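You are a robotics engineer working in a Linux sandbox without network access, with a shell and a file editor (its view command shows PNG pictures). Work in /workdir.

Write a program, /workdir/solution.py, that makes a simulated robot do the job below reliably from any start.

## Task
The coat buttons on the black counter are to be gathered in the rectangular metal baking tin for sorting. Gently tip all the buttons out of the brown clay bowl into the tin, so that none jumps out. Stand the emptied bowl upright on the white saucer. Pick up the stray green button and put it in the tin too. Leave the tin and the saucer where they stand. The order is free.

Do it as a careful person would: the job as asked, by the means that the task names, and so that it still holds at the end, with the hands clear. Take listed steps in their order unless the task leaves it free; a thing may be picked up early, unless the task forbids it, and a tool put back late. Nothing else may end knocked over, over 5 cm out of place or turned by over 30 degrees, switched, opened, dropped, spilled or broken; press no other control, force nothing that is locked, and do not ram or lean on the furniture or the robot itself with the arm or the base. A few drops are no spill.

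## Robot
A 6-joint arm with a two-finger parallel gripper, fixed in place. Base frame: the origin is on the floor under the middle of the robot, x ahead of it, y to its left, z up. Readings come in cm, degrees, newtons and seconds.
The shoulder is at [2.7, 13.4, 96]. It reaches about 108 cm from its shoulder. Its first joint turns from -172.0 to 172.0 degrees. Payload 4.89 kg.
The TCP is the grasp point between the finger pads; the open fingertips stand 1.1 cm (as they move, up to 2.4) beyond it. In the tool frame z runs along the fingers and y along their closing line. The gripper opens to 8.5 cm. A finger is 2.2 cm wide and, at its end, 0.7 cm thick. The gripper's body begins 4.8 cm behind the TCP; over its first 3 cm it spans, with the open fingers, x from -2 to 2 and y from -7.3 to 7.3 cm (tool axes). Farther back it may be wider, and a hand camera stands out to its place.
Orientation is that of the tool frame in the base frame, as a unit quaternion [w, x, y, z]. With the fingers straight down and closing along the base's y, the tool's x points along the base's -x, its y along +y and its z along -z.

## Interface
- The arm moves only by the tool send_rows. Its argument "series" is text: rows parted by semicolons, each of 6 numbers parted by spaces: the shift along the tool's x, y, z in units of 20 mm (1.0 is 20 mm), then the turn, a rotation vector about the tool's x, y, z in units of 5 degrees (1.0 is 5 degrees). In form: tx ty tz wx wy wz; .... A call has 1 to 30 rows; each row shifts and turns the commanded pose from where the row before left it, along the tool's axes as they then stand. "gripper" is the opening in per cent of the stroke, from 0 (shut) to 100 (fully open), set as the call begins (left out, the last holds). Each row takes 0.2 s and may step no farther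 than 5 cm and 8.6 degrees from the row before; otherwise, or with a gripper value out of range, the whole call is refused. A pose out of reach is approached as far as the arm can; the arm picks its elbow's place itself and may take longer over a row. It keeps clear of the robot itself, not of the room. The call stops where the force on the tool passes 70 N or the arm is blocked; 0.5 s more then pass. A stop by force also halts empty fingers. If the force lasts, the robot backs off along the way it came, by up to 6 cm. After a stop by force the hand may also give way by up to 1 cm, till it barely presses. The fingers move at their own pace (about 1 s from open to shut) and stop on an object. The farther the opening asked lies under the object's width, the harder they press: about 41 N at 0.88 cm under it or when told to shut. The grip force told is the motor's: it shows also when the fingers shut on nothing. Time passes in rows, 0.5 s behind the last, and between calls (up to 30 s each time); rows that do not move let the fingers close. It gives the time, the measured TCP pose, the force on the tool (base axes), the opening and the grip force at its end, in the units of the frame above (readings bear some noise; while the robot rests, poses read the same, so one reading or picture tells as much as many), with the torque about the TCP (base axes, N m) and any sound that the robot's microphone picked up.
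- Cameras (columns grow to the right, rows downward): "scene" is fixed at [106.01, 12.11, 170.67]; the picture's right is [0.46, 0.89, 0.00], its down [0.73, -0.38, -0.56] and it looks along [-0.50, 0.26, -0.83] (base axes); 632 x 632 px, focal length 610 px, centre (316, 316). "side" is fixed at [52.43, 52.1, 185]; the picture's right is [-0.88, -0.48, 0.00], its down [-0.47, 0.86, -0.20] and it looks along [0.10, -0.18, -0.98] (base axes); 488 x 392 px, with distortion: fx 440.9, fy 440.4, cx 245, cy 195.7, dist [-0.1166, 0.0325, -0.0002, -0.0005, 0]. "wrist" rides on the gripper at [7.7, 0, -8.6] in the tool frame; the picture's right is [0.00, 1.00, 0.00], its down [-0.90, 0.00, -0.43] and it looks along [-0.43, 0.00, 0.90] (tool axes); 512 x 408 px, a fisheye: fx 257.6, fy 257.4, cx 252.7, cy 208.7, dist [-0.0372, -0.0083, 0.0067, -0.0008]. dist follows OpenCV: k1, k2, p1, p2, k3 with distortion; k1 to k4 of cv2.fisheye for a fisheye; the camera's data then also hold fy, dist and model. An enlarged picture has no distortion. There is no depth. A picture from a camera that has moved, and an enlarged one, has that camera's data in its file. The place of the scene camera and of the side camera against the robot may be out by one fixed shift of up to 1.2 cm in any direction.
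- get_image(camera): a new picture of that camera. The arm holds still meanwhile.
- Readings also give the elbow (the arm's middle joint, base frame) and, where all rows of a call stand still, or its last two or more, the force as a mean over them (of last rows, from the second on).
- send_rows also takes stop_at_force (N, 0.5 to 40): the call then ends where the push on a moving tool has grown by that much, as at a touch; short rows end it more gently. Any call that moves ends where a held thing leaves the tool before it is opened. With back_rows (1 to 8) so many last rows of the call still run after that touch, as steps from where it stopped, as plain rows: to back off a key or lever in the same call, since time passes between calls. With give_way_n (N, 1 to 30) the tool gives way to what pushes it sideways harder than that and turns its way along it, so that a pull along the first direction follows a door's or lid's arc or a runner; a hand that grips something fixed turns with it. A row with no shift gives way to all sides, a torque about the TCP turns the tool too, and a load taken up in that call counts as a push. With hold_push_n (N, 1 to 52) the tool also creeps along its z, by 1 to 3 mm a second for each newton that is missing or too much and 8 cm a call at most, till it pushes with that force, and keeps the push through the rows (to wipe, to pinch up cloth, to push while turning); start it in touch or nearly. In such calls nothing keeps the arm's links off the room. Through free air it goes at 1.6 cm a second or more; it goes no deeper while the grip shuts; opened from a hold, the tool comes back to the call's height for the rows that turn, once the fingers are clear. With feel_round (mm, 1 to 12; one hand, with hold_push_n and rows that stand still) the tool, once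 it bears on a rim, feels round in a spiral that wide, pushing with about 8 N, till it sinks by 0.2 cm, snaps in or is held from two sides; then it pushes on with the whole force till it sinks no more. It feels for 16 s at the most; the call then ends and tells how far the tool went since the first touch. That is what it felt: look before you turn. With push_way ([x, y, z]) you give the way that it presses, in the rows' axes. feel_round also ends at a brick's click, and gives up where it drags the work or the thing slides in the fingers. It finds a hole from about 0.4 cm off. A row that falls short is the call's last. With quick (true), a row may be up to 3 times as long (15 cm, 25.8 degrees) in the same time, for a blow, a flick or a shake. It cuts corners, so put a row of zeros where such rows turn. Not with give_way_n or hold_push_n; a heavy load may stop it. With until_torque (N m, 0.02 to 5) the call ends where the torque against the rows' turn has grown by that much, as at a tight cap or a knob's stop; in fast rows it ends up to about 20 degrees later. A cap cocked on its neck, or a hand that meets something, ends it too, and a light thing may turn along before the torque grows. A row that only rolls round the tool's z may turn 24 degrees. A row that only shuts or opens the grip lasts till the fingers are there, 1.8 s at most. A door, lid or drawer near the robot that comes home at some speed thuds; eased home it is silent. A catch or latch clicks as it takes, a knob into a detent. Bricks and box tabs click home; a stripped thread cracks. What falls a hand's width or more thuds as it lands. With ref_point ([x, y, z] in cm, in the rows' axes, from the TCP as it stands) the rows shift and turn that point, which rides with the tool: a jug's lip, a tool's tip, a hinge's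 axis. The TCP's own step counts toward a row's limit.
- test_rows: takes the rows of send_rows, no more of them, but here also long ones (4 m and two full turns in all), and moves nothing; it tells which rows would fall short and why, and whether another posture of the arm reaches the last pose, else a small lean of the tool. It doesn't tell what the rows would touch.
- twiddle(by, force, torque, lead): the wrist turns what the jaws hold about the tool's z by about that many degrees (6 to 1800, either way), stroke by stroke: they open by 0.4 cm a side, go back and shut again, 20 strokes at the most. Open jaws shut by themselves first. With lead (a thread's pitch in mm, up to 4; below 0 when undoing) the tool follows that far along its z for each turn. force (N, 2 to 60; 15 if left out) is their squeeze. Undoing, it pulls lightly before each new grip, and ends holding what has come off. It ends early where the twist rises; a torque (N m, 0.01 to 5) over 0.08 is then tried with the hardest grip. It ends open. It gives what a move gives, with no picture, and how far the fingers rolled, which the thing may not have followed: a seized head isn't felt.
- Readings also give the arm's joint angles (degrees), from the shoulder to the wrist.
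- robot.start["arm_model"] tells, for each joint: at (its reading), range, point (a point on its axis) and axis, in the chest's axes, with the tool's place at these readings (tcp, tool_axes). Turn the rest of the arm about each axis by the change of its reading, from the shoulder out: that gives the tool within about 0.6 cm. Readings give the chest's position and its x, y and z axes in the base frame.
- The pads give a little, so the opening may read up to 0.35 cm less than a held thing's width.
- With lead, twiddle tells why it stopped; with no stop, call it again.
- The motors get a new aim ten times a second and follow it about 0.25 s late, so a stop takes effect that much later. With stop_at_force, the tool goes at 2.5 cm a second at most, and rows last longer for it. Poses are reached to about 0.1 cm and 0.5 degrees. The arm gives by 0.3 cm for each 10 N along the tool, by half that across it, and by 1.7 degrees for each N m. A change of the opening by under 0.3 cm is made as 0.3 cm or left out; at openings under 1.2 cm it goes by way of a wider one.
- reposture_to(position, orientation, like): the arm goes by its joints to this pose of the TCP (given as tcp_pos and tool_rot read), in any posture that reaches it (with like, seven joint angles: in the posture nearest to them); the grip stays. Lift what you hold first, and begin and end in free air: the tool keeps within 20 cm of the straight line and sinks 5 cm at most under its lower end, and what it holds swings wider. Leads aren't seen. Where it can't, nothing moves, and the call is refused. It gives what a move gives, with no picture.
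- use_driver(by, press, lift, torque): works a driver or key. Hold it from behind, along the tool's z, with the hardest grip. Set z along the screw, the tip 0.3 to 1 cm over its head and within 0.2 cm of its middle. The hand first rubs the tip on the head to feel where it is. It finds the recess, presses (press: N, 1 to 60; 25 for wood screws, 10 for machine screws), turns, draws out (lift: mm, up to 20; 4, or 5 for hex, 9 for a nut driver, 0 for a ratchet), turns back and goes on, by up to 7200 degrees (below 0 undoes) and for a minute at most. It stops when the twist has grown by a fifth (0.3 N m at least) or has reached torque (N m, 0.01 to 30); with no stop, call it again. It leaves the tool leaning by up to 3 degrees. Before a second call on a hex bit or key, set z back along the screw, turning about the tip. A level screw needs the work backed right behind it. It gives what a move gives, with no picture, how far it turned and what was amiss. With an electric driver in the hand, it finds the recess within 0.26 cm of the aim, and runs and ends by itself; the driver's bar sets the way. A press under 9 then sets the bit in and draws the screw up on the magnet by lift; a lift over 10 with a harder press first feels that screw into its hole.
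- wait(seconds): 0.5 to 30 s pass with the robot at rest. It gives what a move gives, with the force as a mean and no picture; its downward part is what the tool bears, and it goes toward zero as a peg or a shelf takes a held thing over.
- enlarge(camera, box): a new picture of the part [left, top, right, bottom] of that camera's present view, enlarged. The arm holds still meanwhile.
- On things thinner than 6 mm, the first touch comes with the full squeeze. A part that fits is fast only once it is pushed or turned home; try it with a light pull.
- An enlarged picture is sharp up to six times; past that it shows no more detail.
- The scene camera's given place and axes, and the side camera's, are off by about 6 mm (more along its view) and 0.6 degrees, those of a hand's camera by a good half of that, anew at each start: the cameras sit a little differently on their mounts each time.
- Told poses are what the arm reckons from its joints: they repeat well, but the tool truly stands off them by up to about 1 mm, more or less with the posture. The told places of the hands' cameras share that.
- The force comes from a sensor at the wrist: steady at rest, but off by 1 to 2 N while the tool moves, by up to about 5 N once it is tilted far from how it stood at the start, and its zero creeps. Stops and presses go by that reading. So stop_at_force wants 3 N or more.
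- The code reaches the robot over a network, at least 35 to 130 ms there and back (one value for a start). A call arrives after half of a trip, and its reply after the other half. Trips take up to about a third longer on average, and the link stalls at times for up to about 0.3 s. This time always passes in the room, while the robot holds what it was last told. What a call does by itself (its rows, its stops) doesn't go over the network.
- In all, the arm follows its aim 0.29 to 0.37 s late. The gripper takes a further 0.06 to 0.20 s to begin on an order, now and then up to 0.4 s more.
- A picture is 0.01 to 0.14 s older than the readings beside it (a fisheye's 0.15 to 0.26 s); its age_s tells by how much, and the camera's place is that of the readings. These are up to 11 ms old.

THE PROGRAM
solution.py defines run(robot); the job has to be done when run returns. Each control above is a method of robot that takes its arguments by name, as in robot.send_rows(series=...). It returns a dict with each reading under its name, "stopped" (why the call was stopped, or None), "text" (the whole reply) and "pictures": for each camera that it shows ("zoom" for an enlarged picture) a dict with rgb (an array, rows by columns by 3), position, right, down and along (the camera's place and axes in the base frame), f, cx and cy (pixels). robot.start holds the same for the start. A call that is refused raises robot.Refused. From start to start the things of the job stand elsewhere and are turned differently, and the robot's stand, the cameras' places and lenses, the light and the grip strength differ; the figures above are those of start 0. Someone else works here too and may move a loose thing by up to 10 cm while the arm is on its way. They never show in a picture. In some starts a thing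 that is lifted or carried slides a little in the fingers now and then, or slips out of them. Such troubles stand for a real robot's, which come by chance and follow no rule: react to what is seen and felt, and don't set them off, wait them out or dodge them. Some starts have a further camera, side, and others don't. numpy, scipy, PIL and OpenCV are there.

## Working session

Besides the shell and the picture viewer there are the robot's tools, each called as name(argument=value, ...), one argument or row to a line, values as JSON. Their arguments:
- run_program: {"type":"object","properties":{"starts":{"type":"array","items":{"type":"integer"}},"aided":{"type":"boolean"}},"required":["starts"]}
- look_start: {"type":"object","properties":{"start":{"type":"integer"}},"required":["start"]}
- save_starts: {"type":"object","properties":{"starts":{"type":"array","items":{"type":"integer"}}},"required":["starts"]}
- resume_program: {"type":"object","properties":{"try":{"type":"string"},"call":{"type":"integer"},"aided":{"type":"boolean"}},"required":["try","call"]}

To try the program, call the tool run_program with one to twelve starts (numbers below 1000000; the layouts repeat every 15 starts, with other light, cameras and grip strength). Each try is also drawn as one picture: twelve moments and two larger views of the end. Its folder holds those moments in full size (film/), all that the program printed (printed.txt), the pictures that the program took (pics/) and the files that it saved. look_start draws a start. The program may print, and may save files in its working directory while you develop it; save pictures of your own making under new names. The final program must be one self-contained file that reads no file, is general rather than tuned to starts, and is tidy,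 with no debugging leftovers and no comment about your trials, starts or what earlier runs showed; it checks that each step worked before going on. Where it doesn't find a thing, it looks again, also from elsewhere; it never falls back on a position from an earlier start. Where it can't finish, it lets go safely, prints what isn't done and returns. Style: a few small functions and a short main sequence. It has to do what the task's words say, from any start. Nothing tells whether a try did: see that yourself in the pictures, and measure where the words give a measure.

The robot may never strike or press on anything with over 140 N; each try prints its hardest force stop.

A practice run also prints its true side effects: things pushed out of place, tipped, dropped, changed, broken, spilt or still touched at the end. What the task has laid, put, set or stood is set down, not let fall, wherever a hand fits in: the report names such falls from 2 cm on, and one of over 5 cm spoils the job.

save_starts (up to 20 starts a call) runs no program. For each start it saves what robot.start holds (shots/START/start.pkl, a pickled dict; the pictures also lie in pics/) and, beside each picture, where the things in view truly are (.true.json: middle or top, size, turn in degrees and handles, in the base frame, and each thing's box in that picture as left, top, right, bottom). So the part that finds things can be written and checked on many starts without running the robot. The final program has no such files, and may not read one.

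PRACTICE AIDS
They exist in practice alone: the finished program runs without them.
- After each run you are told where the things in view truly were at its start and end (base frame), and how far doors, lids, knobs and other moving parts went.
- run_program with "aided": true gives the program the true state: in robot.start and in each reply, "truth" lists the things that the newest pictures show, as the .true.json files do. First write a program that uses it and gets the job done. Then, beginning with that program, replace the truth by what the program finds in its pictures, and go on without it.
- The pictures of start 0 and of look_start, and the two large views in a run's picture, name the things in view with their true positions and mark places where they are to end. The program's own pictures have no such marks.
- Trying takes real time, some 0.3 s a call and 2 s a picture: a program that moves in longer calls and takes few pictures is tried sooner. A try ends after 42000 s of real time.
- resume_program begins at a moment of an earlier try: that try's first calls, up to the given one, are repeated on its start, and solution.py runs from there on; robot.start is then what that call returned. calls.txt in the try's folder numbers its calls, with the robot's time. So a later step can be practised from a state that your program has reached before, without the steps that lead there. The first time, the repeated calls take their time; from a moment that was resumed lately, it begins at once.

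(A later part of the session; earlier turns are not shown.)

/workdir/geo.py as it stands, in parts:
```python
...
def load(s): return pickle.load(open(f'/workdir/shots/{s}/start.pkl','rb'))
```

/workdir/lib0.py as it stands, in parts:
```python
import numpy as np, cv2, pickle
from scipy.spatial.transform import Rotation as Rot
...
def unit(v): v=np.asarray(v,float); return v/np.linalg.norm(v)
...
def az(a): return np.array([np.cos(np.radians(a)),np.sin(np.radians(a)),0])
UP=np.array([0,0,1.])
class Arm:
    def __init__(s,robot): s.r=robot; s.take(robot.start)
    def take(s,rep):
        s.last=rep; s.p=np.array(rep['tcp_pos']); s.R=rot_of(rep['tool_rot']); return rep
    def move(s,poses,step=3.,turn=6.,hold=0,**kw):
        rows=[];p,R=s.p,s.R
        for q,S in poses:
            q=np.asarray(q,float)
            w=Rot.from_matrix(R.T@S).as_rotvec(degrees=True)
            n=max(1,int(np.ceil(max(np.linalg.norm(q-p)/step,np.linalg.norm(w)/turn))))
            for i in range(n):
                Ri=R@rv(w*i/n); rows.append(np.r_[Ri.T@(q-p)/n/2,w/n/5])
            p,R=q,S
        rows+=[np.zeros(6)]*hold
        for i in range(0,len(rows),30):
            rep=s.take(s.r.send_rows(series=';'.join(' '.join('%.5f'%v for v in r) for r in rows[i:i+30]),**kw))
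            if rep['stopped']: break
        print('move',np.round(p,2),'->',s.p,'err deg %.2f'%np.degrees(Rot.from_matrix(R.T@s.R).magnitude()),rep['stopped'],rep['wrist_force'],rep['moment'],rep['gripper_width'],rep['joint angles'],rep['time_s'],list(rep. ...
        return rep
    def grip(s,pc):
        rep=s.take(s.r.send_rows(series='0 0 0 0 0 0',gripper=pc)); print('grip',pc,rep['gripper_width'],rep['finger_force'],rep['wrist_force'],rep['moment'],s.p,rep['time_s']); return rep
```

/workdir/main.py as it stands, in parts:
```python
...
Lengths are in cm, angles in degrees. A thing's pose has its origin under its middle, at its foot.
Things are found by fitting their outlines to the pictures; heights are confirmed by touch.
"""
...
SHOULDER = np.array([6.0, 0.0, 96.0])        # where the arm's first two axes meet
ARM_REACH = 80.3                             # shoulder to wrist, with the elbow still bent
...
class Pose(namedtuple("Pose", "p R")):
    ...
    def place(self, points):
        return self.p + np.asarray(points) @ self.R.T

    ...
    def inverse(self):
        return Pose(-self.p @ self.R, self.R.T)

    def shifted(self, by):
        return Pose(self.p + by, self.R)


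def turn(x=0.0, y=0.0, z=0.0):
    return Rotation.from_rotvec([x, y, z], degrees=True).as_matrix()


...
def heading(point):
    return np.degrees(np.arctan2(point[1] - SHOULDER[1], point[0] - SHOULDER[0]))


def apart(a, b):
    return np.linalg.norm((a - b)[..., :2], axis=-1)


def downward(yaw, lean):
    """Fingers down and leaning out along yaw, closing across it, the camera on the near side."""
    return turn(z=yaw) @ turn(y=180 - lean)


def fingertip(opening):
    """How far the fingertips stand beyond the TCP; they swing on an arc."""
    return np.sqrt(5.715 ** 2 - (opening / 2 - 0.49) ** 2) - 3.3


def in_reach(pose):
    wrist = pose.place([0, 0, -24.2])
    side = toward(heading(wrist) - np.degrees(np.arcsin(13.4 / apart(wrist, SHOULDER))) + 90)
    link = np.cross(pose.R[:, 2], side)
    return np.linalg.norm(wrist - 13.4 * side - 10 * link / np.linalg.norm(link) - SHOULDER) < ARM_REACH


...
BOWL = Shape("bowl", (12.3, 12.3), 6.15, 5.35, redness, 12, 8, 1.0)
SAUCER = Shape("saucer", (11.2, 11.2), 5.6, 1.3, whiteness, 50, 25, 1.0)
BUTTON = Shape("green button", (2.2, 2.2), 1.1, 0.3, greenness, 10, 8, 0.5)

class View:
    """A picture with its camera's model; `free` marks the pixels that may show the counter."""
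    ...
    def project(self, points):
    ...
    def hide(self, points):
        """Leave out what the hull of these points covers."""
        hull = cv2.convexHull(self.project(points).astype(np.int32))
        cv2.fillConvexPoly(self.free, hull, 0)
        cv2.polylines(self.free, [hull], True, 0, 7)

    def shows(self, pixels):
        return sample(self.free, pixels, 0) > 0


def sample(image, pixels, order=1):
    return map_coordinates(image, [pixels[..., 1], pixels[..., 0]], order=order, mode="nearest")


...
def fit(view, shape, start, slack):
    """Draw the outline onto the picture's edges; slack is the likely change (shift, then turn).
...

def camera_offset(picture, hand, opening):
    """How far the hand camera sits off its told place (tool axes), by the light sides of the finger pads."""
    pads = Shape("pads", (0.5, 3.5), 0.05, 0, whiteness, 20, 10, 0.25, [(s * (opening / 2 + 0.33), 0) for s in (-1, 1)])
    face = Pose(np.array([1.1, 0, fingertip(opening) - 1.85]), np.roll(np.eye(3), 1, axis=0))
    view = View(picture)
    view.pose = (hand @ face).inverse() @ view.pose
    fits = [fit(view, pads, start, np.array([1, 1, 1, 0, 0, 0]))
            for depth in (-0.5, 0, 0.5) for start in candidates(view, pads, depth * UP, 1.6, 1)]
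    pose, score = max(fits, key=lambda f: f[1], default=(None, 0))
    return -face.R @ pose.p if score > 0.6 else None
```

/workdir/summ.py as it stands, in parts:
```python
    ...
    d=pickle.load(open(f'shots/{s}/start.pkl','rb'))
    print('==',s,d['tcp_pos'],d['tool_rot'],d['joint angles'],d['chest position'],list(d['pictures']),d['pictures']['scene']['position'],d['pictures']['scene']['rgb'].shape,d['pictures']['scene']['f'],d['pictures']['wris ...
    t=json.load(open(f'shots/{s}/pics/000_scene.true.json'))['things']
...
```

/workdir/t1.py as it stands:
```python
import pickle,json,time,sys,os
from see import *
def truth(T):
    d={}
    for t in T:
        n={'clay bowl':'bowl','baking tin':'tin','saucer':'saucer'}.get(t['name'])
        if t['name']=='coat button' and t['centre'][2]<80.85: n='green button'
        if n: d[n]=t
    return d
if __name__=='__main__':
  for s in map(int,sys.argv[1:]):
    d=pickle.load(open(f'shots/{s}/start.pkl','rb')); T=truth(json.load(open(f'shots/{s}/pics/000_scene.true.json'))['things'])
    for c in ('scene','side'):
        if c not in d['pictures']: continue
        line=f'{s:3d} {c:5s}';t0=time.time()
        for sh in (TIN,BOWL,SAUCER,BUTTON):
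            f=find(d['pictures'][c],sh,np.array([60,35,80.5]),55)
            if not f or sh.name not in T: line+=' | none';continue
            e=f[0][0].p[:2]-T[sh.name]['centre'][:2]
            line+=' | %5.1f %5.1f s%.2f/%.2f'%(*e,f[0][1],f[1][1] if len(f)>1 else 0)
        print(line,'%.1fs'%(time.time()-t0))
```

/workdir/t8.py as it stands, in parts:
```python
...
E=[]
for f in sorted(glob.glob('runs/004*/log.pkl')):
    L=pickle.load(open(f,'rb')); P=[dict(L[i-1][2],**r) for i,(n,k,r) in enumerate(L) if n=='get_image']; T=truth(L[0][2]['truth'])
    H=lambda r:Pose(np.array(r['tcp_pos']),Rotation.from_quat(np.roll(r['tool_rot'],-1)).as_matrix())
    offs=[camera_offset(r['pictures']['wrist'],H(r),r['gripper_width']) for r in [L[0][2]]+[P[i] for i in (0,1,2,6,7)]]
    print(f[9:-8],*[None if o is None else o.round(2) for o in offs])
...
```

View /tmp/m.png

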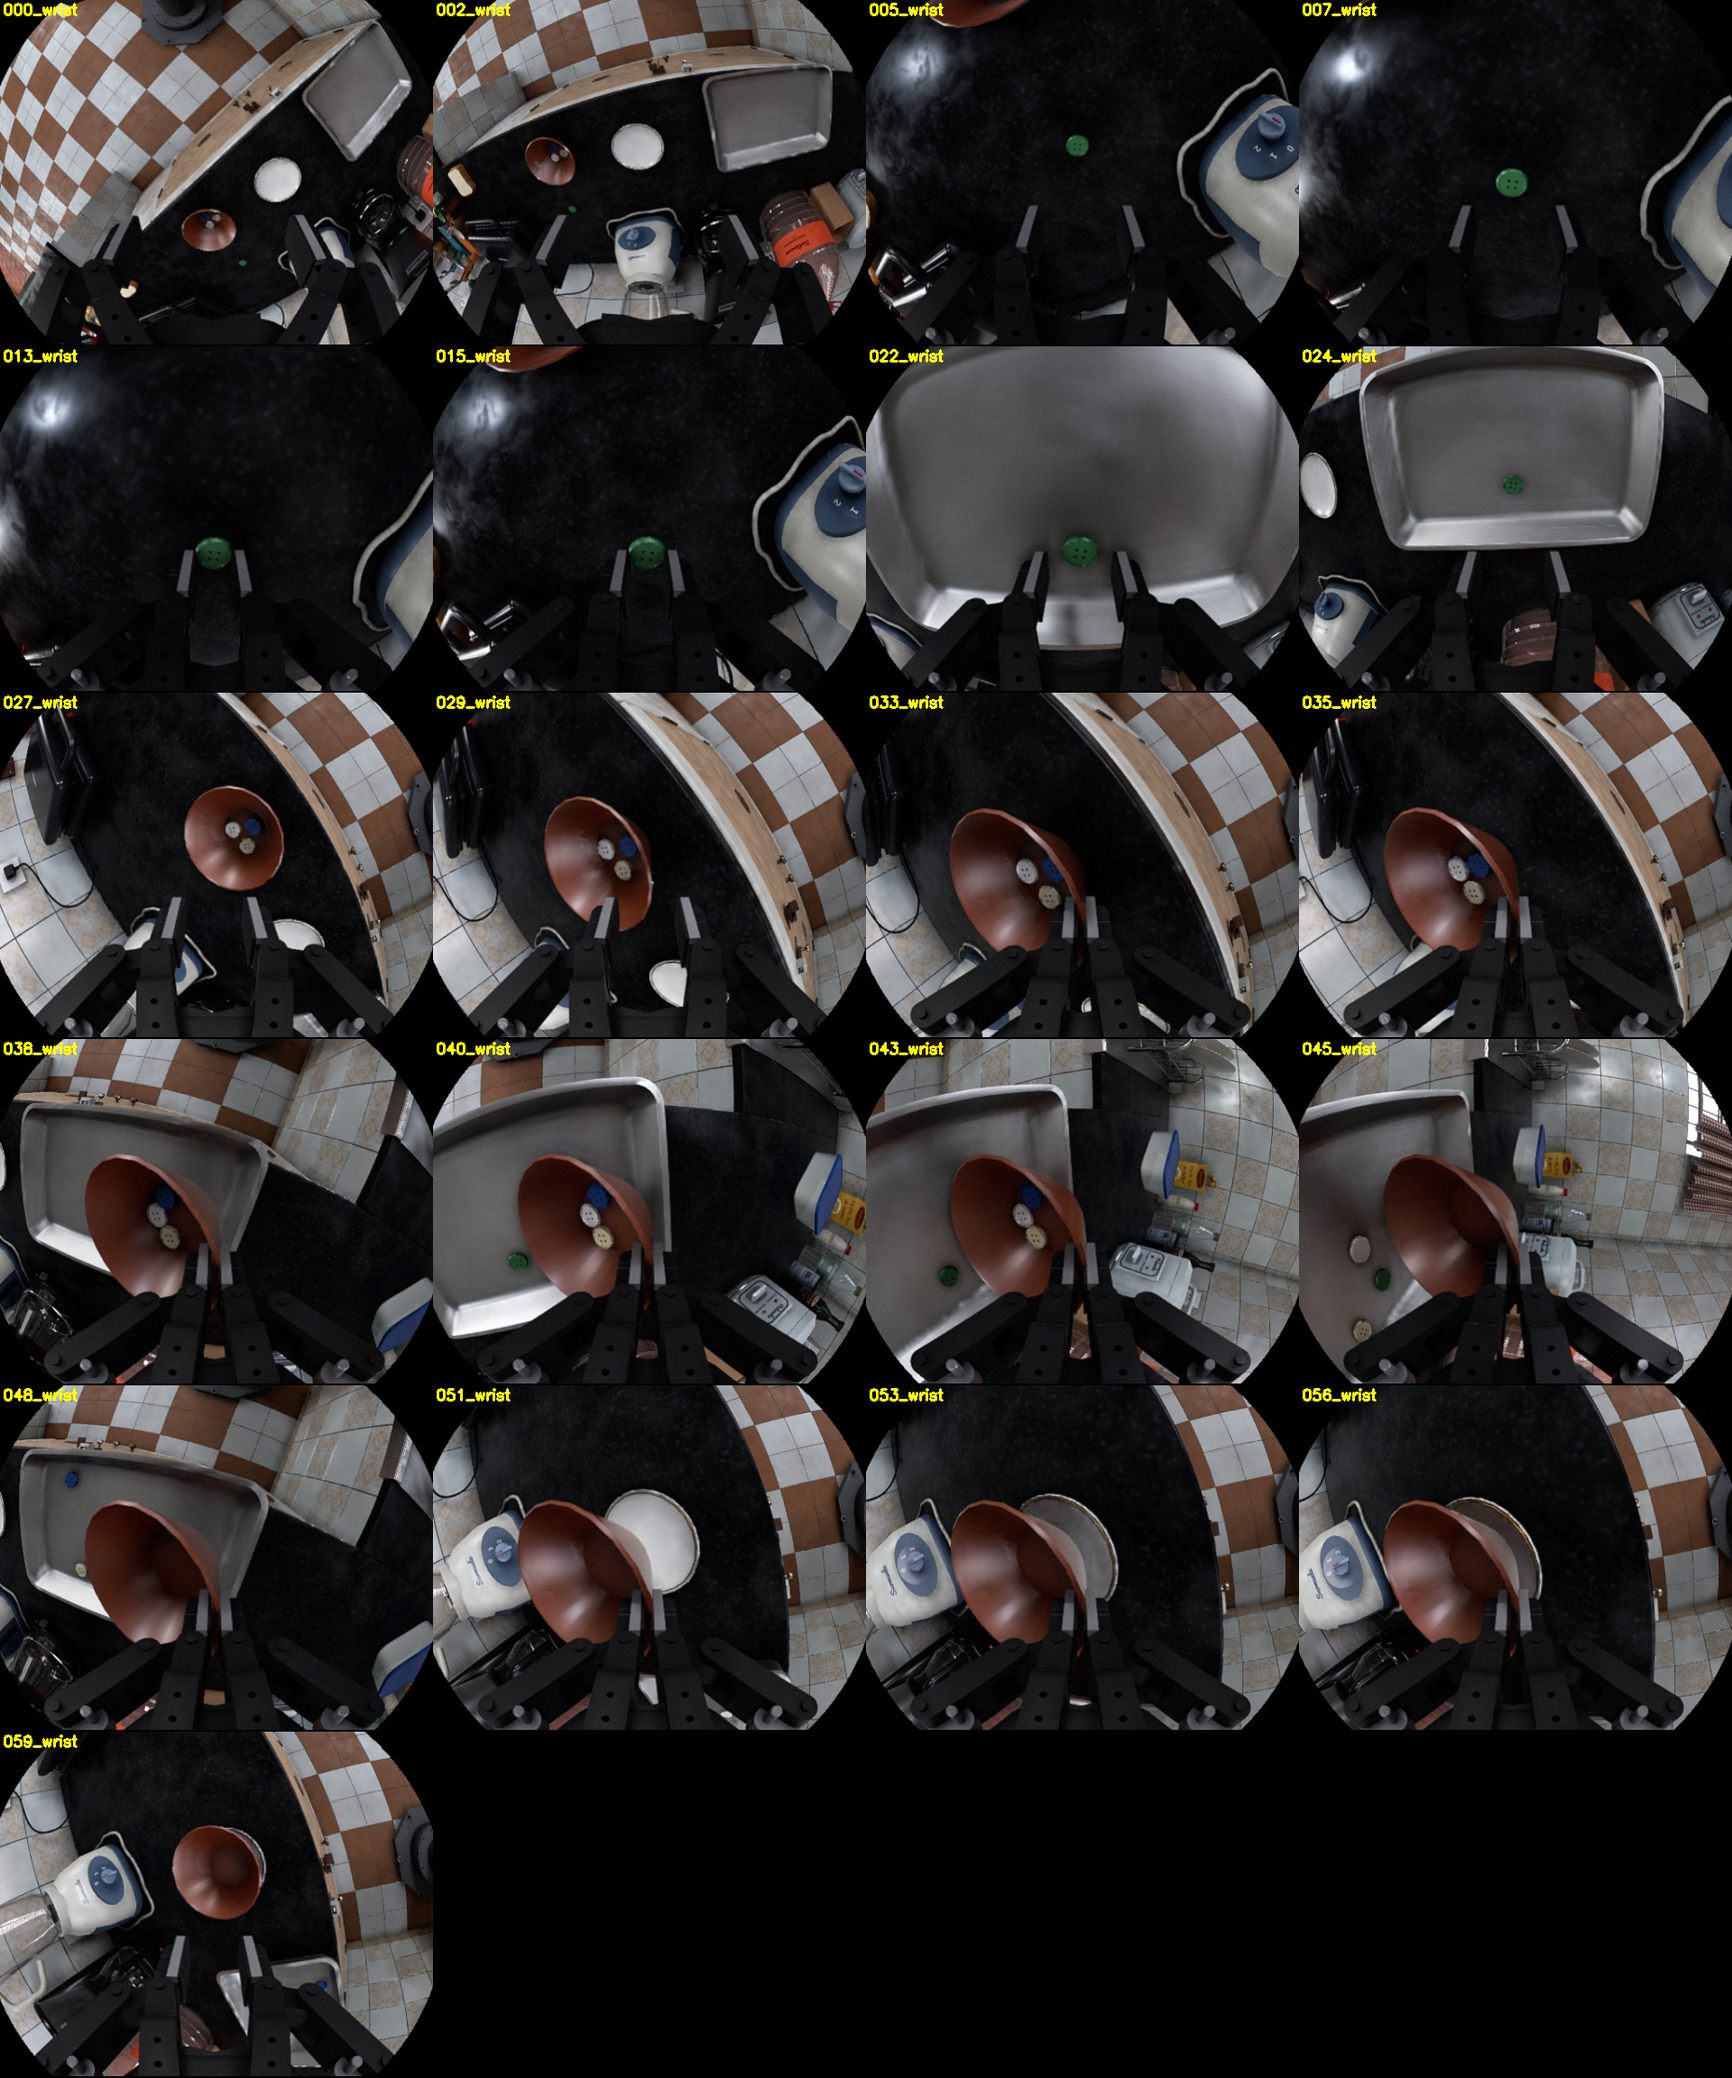

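```bash
cd /workdir && cat > t9.py <<'E'
import json,pickle
from main import *
from t1 import truth
import lib0
exec(open('lib0.py').read().split('class Arm')[0].replace('import numpy as np, cv2, pickle',''))
def overreach(p,R):
    w=np.asarray(p)-24.2*R[:,2]-np.array([6,0,96.])
    h=np.hypot(w[0],w[1]); a=np.degrees(np.arctan2(w[1],w[0])-np.arcsin(13.4/h))
    n=az(a+90); l=unit(np.cross(n,R[:,2]))*-1
    return np.linalg.norm(w-13.4*n-10*l)
rng=np.random.default_rng(0);bad=0
for i in range(500):
    p=np.array([rng.uniform(50,100),rng.uniform(0,60),85]);R=downward(rng.uniform(0,60),rng.uniform(0,30))
    bad+=(overreach(p,R)<ARM_REACH)!=in_reach(Pose(p,R))
print('mismatch',bad)
for s in range(30):
    T=truth(json.load(open(f'shots/{s}/pics/000_scene.true.json'))['things'])
    d=pickle.load(open(f'shots/{s}/start.pkl','rb'))
    print(s,*['%s r%.0f h%.0f'%(k[:3],apart(np.array(T[k]['centre']),SHOULDER),heading(T[k]['centre'])) if k in T else '-' for k in('tin','bowl','saucer','green button')],'yaw',T['tin']['yaw'],'| b-s %.0f b-g %.0f s-g %.0f t-s %.0f t-b %.0f'%tuple(apart(np.array(T[a]['centre']),np.array(T[b]['centre'])) for a,b in (('bowl','saucer'),('bowl','green button'),('saucer','green button'),('tin','saucer'),('tin','bowl'))),np.round(d['tcp_pos']),np.round(d['chest position'],1))
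E
python t9.py
```

```text
mismatch 0
0 tin r71 h47 bow r78 h17 sau r91 h29 gre r98 h23 yaw -45.0 | b-s 22 b-g 21 s-g 13 t-s 32 t-b 39 [ 42.  22. 123.] [-0.  0. 96.]
1 tin r70 h58 bow r75 h30 sau r89 h22 gre r75 h18 yaw -59.0 | b-s 19 b-g 16 s-g 15 t-s 53 t-b 35 [ 12.  52. 113.] [ 0. -0. 96.]
2 tin r72 h67 bow r72 h11 sau r65 h43 gre r67 h30 yaw 51.0 | b-s 39 b-g 24 s-g 15 t-s 29 t-b 67 [ 15.  45. 123.] [-0. -0. 96.]
3 tin r63 h55 bow r72 h13 sau r68 h29 gre r91 h17 yaw 139.0 | b-s 19 b-g 19 s-g 28 t-s 31 t-b 49 [ 52.  18. 115.] [ 0.  0. 96.]
4 tin r74 h63 bow r70 h22 sau r84 h37 gre r83 h20 yaw 150.0 | b-s 24 b-g 14 s-g 25 t-s 36 t-b 50 [ 30.  35. 115.] [-0. -0. 96.]
5 tin r67 h56 bow r68 h29 sau r82 h36 gre r76 h18 yaw -45.0 | b-s 17 b-g 16 s-g 26 t-s 29 t-b 31 [ 58.  -9. 117.] [ 0.  0. 96.]
6 tin r71 h59 bow r72 h18 sau r83 h35 gre r79 h8 yaw 150.0 | b-s 26 b-g 15 s-g 38 t-s 35 t-b 51 [ 37.  32. 115.] [-0. -0. 96.]
7 tin r74 h63 bow r72 h40 sau r86 h29 gre r84 h35 yaw 128.0 | b-s 21 b-g 13 s-g 10 t-s 48 t-b 29 [ 29.  52. 113.] [-0.  0. 96.]
8 tin r65 h56 bow r64 h24 sau r80 h29 gre r74 h9 yaw 143.0 | b-s 17 b-g 21 s-g 28 t-s 37 t-b 36 [ 56.  -5. 118.] [ 0. -0. 96.]
9 tin r65 h46 bow r70 h13 sau r86 h18 gre r69 h26 yaw -43.0 | b-s 18 b-g 16 s-g 20 t-s 42 t-b 39 [ 54.   6. 121.] [ 0.  0. 96.]
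10 tin r75 h61 bow r71 h18 sau r79 h36 gre r69 h31 yaw -43.0 | b-s 25 b-g 15 s-g 13 t-s 33 t-b 54 [ 50.   7. 123.] [ 0.  0. 96.]
11 tin r70 h56 bow r72 h37 sau r85 h29 gre r74 h20 yaw 144.0 | b-s 17 b-g 22 s-g 16 t-s 40 t-b 24 [  8.  47. 123.] [-0.  0. 96.]
12 tin r66 h51 bow r65 h30 sau r84 h31 gre r78 h24 yaw -45.0 | b-s 19 b-g 15 s-g 12 t-s 31 t-b 24 [ 38.  39. 122.] [-0. -0. 96.]
13 tin r66 h47 bow r77 h10 sau r86 h26 gre r96 h18 yaw -45.0 | b-s 25 b-g 22 s-g 17 t-s 34 t-b 47 [ 54. -17. 117.] [-0. -0. 96.]
14 tin r74 h59 bow r75 h37 sau r83 h27 gre r75 h19 yaw -50.0 | b-s 17 b-g 24 s-g 14 t-s 44 t-b 28 [ 41.  36. 121.] [-0. -0. 96.]
15 tin r71 h47 bow r78 h17 sau r91 h29 gre r98 h23 yaw -45.0 | b-s 22 b-g 21 s-g 13 t-s 32 t-b 39 [ 47.   6. 124.] [ 0.  0. 96.]
16 tin r70 h58 bow r75 h30 sau r89 h22 gre r75 h18 yaw -59.0 | b-s 19 b-g 16 s-g 15 t-s 53 t-b 35 [ 22.  51. 115.] [-0. -0. 96.]
17 tin r72 h67 bow r72 h11 sau r65 h43 gre r67 h30 yaw 51.0 | b-s 39 b-g 24 s-g 15 t-s 29 t-b 67 [ 11.  46. 122.] [ 0.  0. 96.]
18 tin r63 h55 bow r72 h13 sau r68 h29 gre r91 h17 yaw 139.0 | b-s 19 b-g 19 s-g 28 t-s 31 t-b 49 [ 52.   1. 121.] [-0. -0. 96.]
19 tin r74 h63 bow r70 h22 sau r84 h37 gre r83 h20 yaw 150.0 | b-s 24 b-g 14 s-g 25 t-s 36 t-b 50 [ 38.  35. 115.] [-0.  0. 96.]
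20 tin r67 h56 bow r68 h29 sau r82 h36 gre r76 h18 yaw -45.0 | b-s 17 b-g 16 s-g 26 t-s 29 t-b 31 [ 34.  30. 113.] [ 0. -0. 96.]
21 tin r71 h59 bow r72 h18 sau r83 h35 gre r79 h8 yaw 150.0 | b-s 26 b-g 15 s-g 38 t-s 35 t-b 51 [ 63.  -6. 113.] [-0. -0. 96.]
22 tin r74 h63 bow r72 h40 sau r86 h29 gre r84 h35 yaw 128.0 | b-s 21 b-g 13 s-g 10 t-s 48 t-b 29 [ 53.  26. 116.] [-0. -0. 96.]
23 tin r65 h56 bow r64 h24 sau r80 h29 gre r74 h9 yaw 143.0 | b-s 17 b-g 21 s-g 28 t-s 37 t-b 36 [ 56.   1. 119.] [-0.  0. 96.]
24 tin r65 h46 bow r70 h13 sau r86 h18 gre r69 h26 yaw -43.0 | b-s 18 b-g 16 s-g 20 t-s 42 t-b 39 [ 37.  27. 118.] [ 0.  0. 96.]
25 tin r75 h61 bow r71 h18 sau r79 h36 gre r69 h31 yaw -43.0 | b-s 25 b-g 15 s-g 13 t-s 33 t-b 54 [ 47.   2. 124.] [ 0. -0. 96.]
26 tin r70 h56 bow r72 h37 sau r85 h29 gre r74 h20 yaw 144.0 | b-s 17 b-g 22 s-g 16 t-s 40 t-b 24 [ 51.   8. 115.] [ 0.  0. 96.]
27 tin r66 h51 bow r65 h30 sau r84 h31 gre r78 h24 yaw -45.0 | b-s 19 b-g 15 s-g 12 t-s 31 t-b 24 [ 32.  35. 123.] [-0.  0. 96.]
28 tin r66 h47 bow r77 h10 sau r86 h26 gre r96 h17 yaw -45.0 | b-s 25 b-g 22 s-g 17 t-s 34 t-b 47 [ 55.  28. 115.] [-0. -0. 96.]
29 tin r74 h59 bow r75 h37 sau r83 h27 gre r75 h19 yaw -50.0 | b-s 17 b-g 24 s-g 14 t-s 44 t-b 28 [ 49.  32. 116.] [-0.  0. 96.]
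```

```bash
cd /workdir && cat > t10.py <<'E'
import pickle,glob
from main import *
import main
H=lambda r:Pose(np.array(r['tcp_pos']),Rotation.from_quat(np.roll(r['tool_rot'],-1)).as_matrix())
src=open('main.py').read()
for y0,zc,ln in((.33,1.85,3.5),(.42,1.85,3.5),(.42,1.95,3.7),(.38,2.0,3.7),(.33,2.1,3.6)):
    g={}; exec(src.replace('0.33)',f'{y0})').replace('- 1.85',f'- {zc}').replace('(0.5, 3.5)',f'(0.5, {ln})'),g)
    O=[]
    for s in range(40):
        d=pickle.load(open(f'shots/{s}/start.pkl','rb')); o=g['camera_offset'](d['pictures']['wrist'],g['Pose'](*H(d)),d['gripper_width'])
        if o is not None:O.append(o)
    D=[]
    for f in sorted(glob.glob('runs/004*/log.pkl')):
        L=pickle.load(open(f,'rb')); P=[dict(L[i-1][2],**r) for i,(n,k,r) in enumerate(L) if n=='get_image']
        o=[g['camera_offset'](r['pictures']['wrist'],g['Pose'](*H(r)),r['gripper_width']) for r in [P[i] for i in (0,1,7)]]
        if all(x is not None for x in o):D.append([o[1]-o[0],o[2]-o[0]])
    print(y0,zc,ln,len(O),np.mean(O,0).round(2),np.std(O,0).round(2),len(D),np.mean(D,0).round(2).tolist(),np.std(D,0).round(2).tolist())
E
python t10.py
```

```text
0.33 1.85 3.5 40 [-0.13  0.05  0.13] [0.27 0.22 0.38] 8 [[-0.06, -0.01, 0.14], [-0.12, -0.03, 0.24]] [[0.05, 0.02, 0.04], [0.07, 0.07, 0.04]]
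0.42 1.85 3.5 40 [-0.    0.05 -0.  ] [0.27 0.23 0.38] 8 [[0.04, -0.0, 0.01], [0.03, -0.02, 0.04]] [[0.04, 0.03, 0.02], [0.07, 0.07, 0.03]]
0.42 1.95 3.7 40 [-0.    0.05 -0.15] [0.27 0.23 0.43] 8 [[0.04, -0.0, -0.08], [0.03, -0.02, -0.06]] [[0.04, 0.03, 0.1], [0.07, 0.07, 0.09]]
0.38 2.0 3.7 40 [-0.06  0.05 -0.13] [0.27 0.22 0.42] 8 [[-0.01, -0.0, 0.04], [-0.03, -0.02, 0.07]] [[0.04, 0.03, 0.06], [0.07, 0.07, 0.09]]
0.33 2.1 3.6 40 [-0.13  0.05 -0.15] [0.27 0.22 0.39] 8 [[-0.05, 0.0, 0.1], [-0.11, -0.02, 0.14]] [[0.06, 0.03, 0.1], [0.07, 0.07, 0.12]]
```

```bash
cd /workdir && sed -i 's/opening \/ 2 + 0.33/opening \/ 2 + 0.42/' main.py && cat > t11.py <<'E'
import pickle,glob,sys
from main import *
H=lambda r:Pose(np.array(r['tcp_pos']),Rotation.from_quat(np.roll(r['tool_rot'],-1)).as_matrix())
def hand_outline(o):
    return np.array([(x, s*y, z) for s in (-1,1) for x,y,z in ((1.1,o/2+1,fingertip(o)),(-1.1,o/2+1,fingertip(o)),(1.9,o/2+2.3,-2.5),(2,7.3,-4.8),(-2,7.3,-4.8),(3,7.3,-8))])
W=np.radians(29); zt=np.array([np.sin(W),0,-np.cos(W)]); x=np.array([0,-1.,0])
G=Pose(np.array([-5.9,0,5.4])+.3*zt,np.c_[x,np.cross(zt,x),zt])
print(np.abs(G.R-downward(0,29)@turn(z=-90)).max(),np.abs(G.R-downward(0,29)@turn(z=90)).max())
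ims=[];E=[]
for f in sorted(glob.glob('runs/004*/log.pkl')):
    L=pickle.load(open(f,'rb')); P=[dict(L[i-1][2],**r) for i,(n,k,r) in enumerate(L) if n=='get_image']
    off=np.median([camera_offset(r['pictures']['wrist'],H(r),r['gripper_width']) for r in P[:3]],0)
    line=f[9:-8]
    for i in (10,11,15,16):
        r=P[i];h=H(r);v=View(r['pictures']['wrist']); v.pose=v.pose.shifted(h.R@off); v.hide(h.place(hand_outline(r['gripper_width'])))
        t=[t for t in r['truth'] if t['name']=='clay bowl'][0]
        b0=h@G.inverse(); v.pose=b0.inverse()@v.pose
        p,s=fit(v,BOWL,Pose(np.zeros(3),np.eye(3)),np.array([.5,.5,.5,4,2,0]))
        b=b0@p; e=b0.R.T@(b.place([0,0,2.7])-t['centre']); e0=b0.R.T@(b0.place([0,0,2.7])-t['centre']);E.append(np.r_[e,e0])
        rr,aa=np.meshgrid(np.sqrt(np.linspace(.02,1,12))*2.8,np.arange(0,6.28,.15)); px=v.project(p.place(np.c_[(rr*np.cos(aa)).ravel(),(rr*np.sin(aa)).ravel(),np.full(rr.size,.7)]))
        px=px[v.shows(px)]
        pale=sample((v.rgb[...,1:].max(-1)+2)/(v.rgb[...,0]+5),px)
        line+=' |%5.2f %5.2f %5.2f s%.2f t%.0f/%.0f p%.2f'%(*e,s,np.degrees(np.arccos(b.R[2,2])),t['tilt'],np.mean(pale>.75))
        if i in(10,15):
            im=r['pictures']['wrist']['rgb'][...,::-1].copy(); im[v.free==0]//=2;im[v.free==0,0]+=40
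            for q in v.project(p.place(BOWL.points)): cv2.circle(im,tuple(map(int,q)),1,(0,255,0))
            for q in px[::5]: cv2.circle(im,tuple(map(int,q)),0,(0,255,255))
            ims.append(im[100:,40:400])
    print(line)
print(np.mean(E,0).round(2),np.std(E,0).round(2))
cv2.imwrite('/tmp/m.png',np.vstack([np.hstack(ims[i:i+4]) for i in range(0,16,4)]))
E
python t11.py
```

```text
2.220446049250313e-16 1.9999999999999998
start1 |-0.12 -0.16 -0.14 s0.83 t1/1 p0.42 |-0.08 -0.14 -0.20 s0.92 t24/24 p0.45 |-0.04 -0.09 -0.13 s0.97 t24/24 p0.00 |-0.09 -0.07 -0.13 s0.94 t1/2 p0.12
start12 | 0.03 -0.16 -0.16 s0.87 t3/2 p0.50 | 0.04 -0.13 -0.11 s0.90 t24/24 p0.49 |-0.06 -0.14 -0.13 s0.99 t24/24 p0.00 |-0.05 -0.21 -0.12 s0.99 t2/1 p0.03
start13 |-0.09  0.18 -0.15 s0.59 t2/2 p0.45 |-0.29  0.04 -0.22 s0.85 t25/24 p0.53 |-0.32 -0.00 -0.17 s0.95 t24/23 p0.00 |-0.39  0.16 -0.02 s0.81 t1/2 p0.10
start2 |-0.03  0.04 -0.20 s0.74 t2/1 p0.39 |-0.05  0.02 -0.19 s0.83 t25/24 p0.43 |-0.01  0.04 -0.15 s0.96 t25/24 p0.00 | 0.07  0.14 -0.21 s0.81 t2/1 p0.08
start3 |-0.06 -0.12  0.11 s0.84 t1/2 p0.51 |-0.06 -0.02  0.06 s0.90 t24/23 p0.44 |-0.16  0.00  0.08 s0.99 t24/23 p0.00 |-0.10 -0.16  0.11 s0.94 t1/2 p0.07
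start4 |-2.22 -0.47  1.10 s0.86 t5/2 p0.34 | 0.06  0.11 -0.05 s0.91 t25/25 p0.45 |-0.04  0.06 -0.01 s0.99 t25/25 p0.01 | 0.01  0.03  0.03 s1.00 t1/2 p0.08
start5 |-1.67 -0.48  0.53 s0.58 t2/1 p0.50 |-0.04 -0.10 -0.20 s0.78 t24/24 p0.50 |-0.03 -0.11 -0.22 s0.84 t25/24 p0.00 |-0.09 -0.10 -0.20 s0.65 t2/1 p0.07
start7 |-0.02 -0.07 -0.06 s0.82 t3/1 p0.41 |-0.00 -0.10 -0.16 s0.91 t25/25 p0.41 |-0.03 -0.07 -0.14 s0.97 t25/25 p0.00 |-0.01 -0.08 -0.12 s0.97 t2/1 p0.15
[-0.19 -0.07 -0.05 -0.02  0.01 -0.04] [0.47 0.14 0.25 0.1  0.19 0.14]
```

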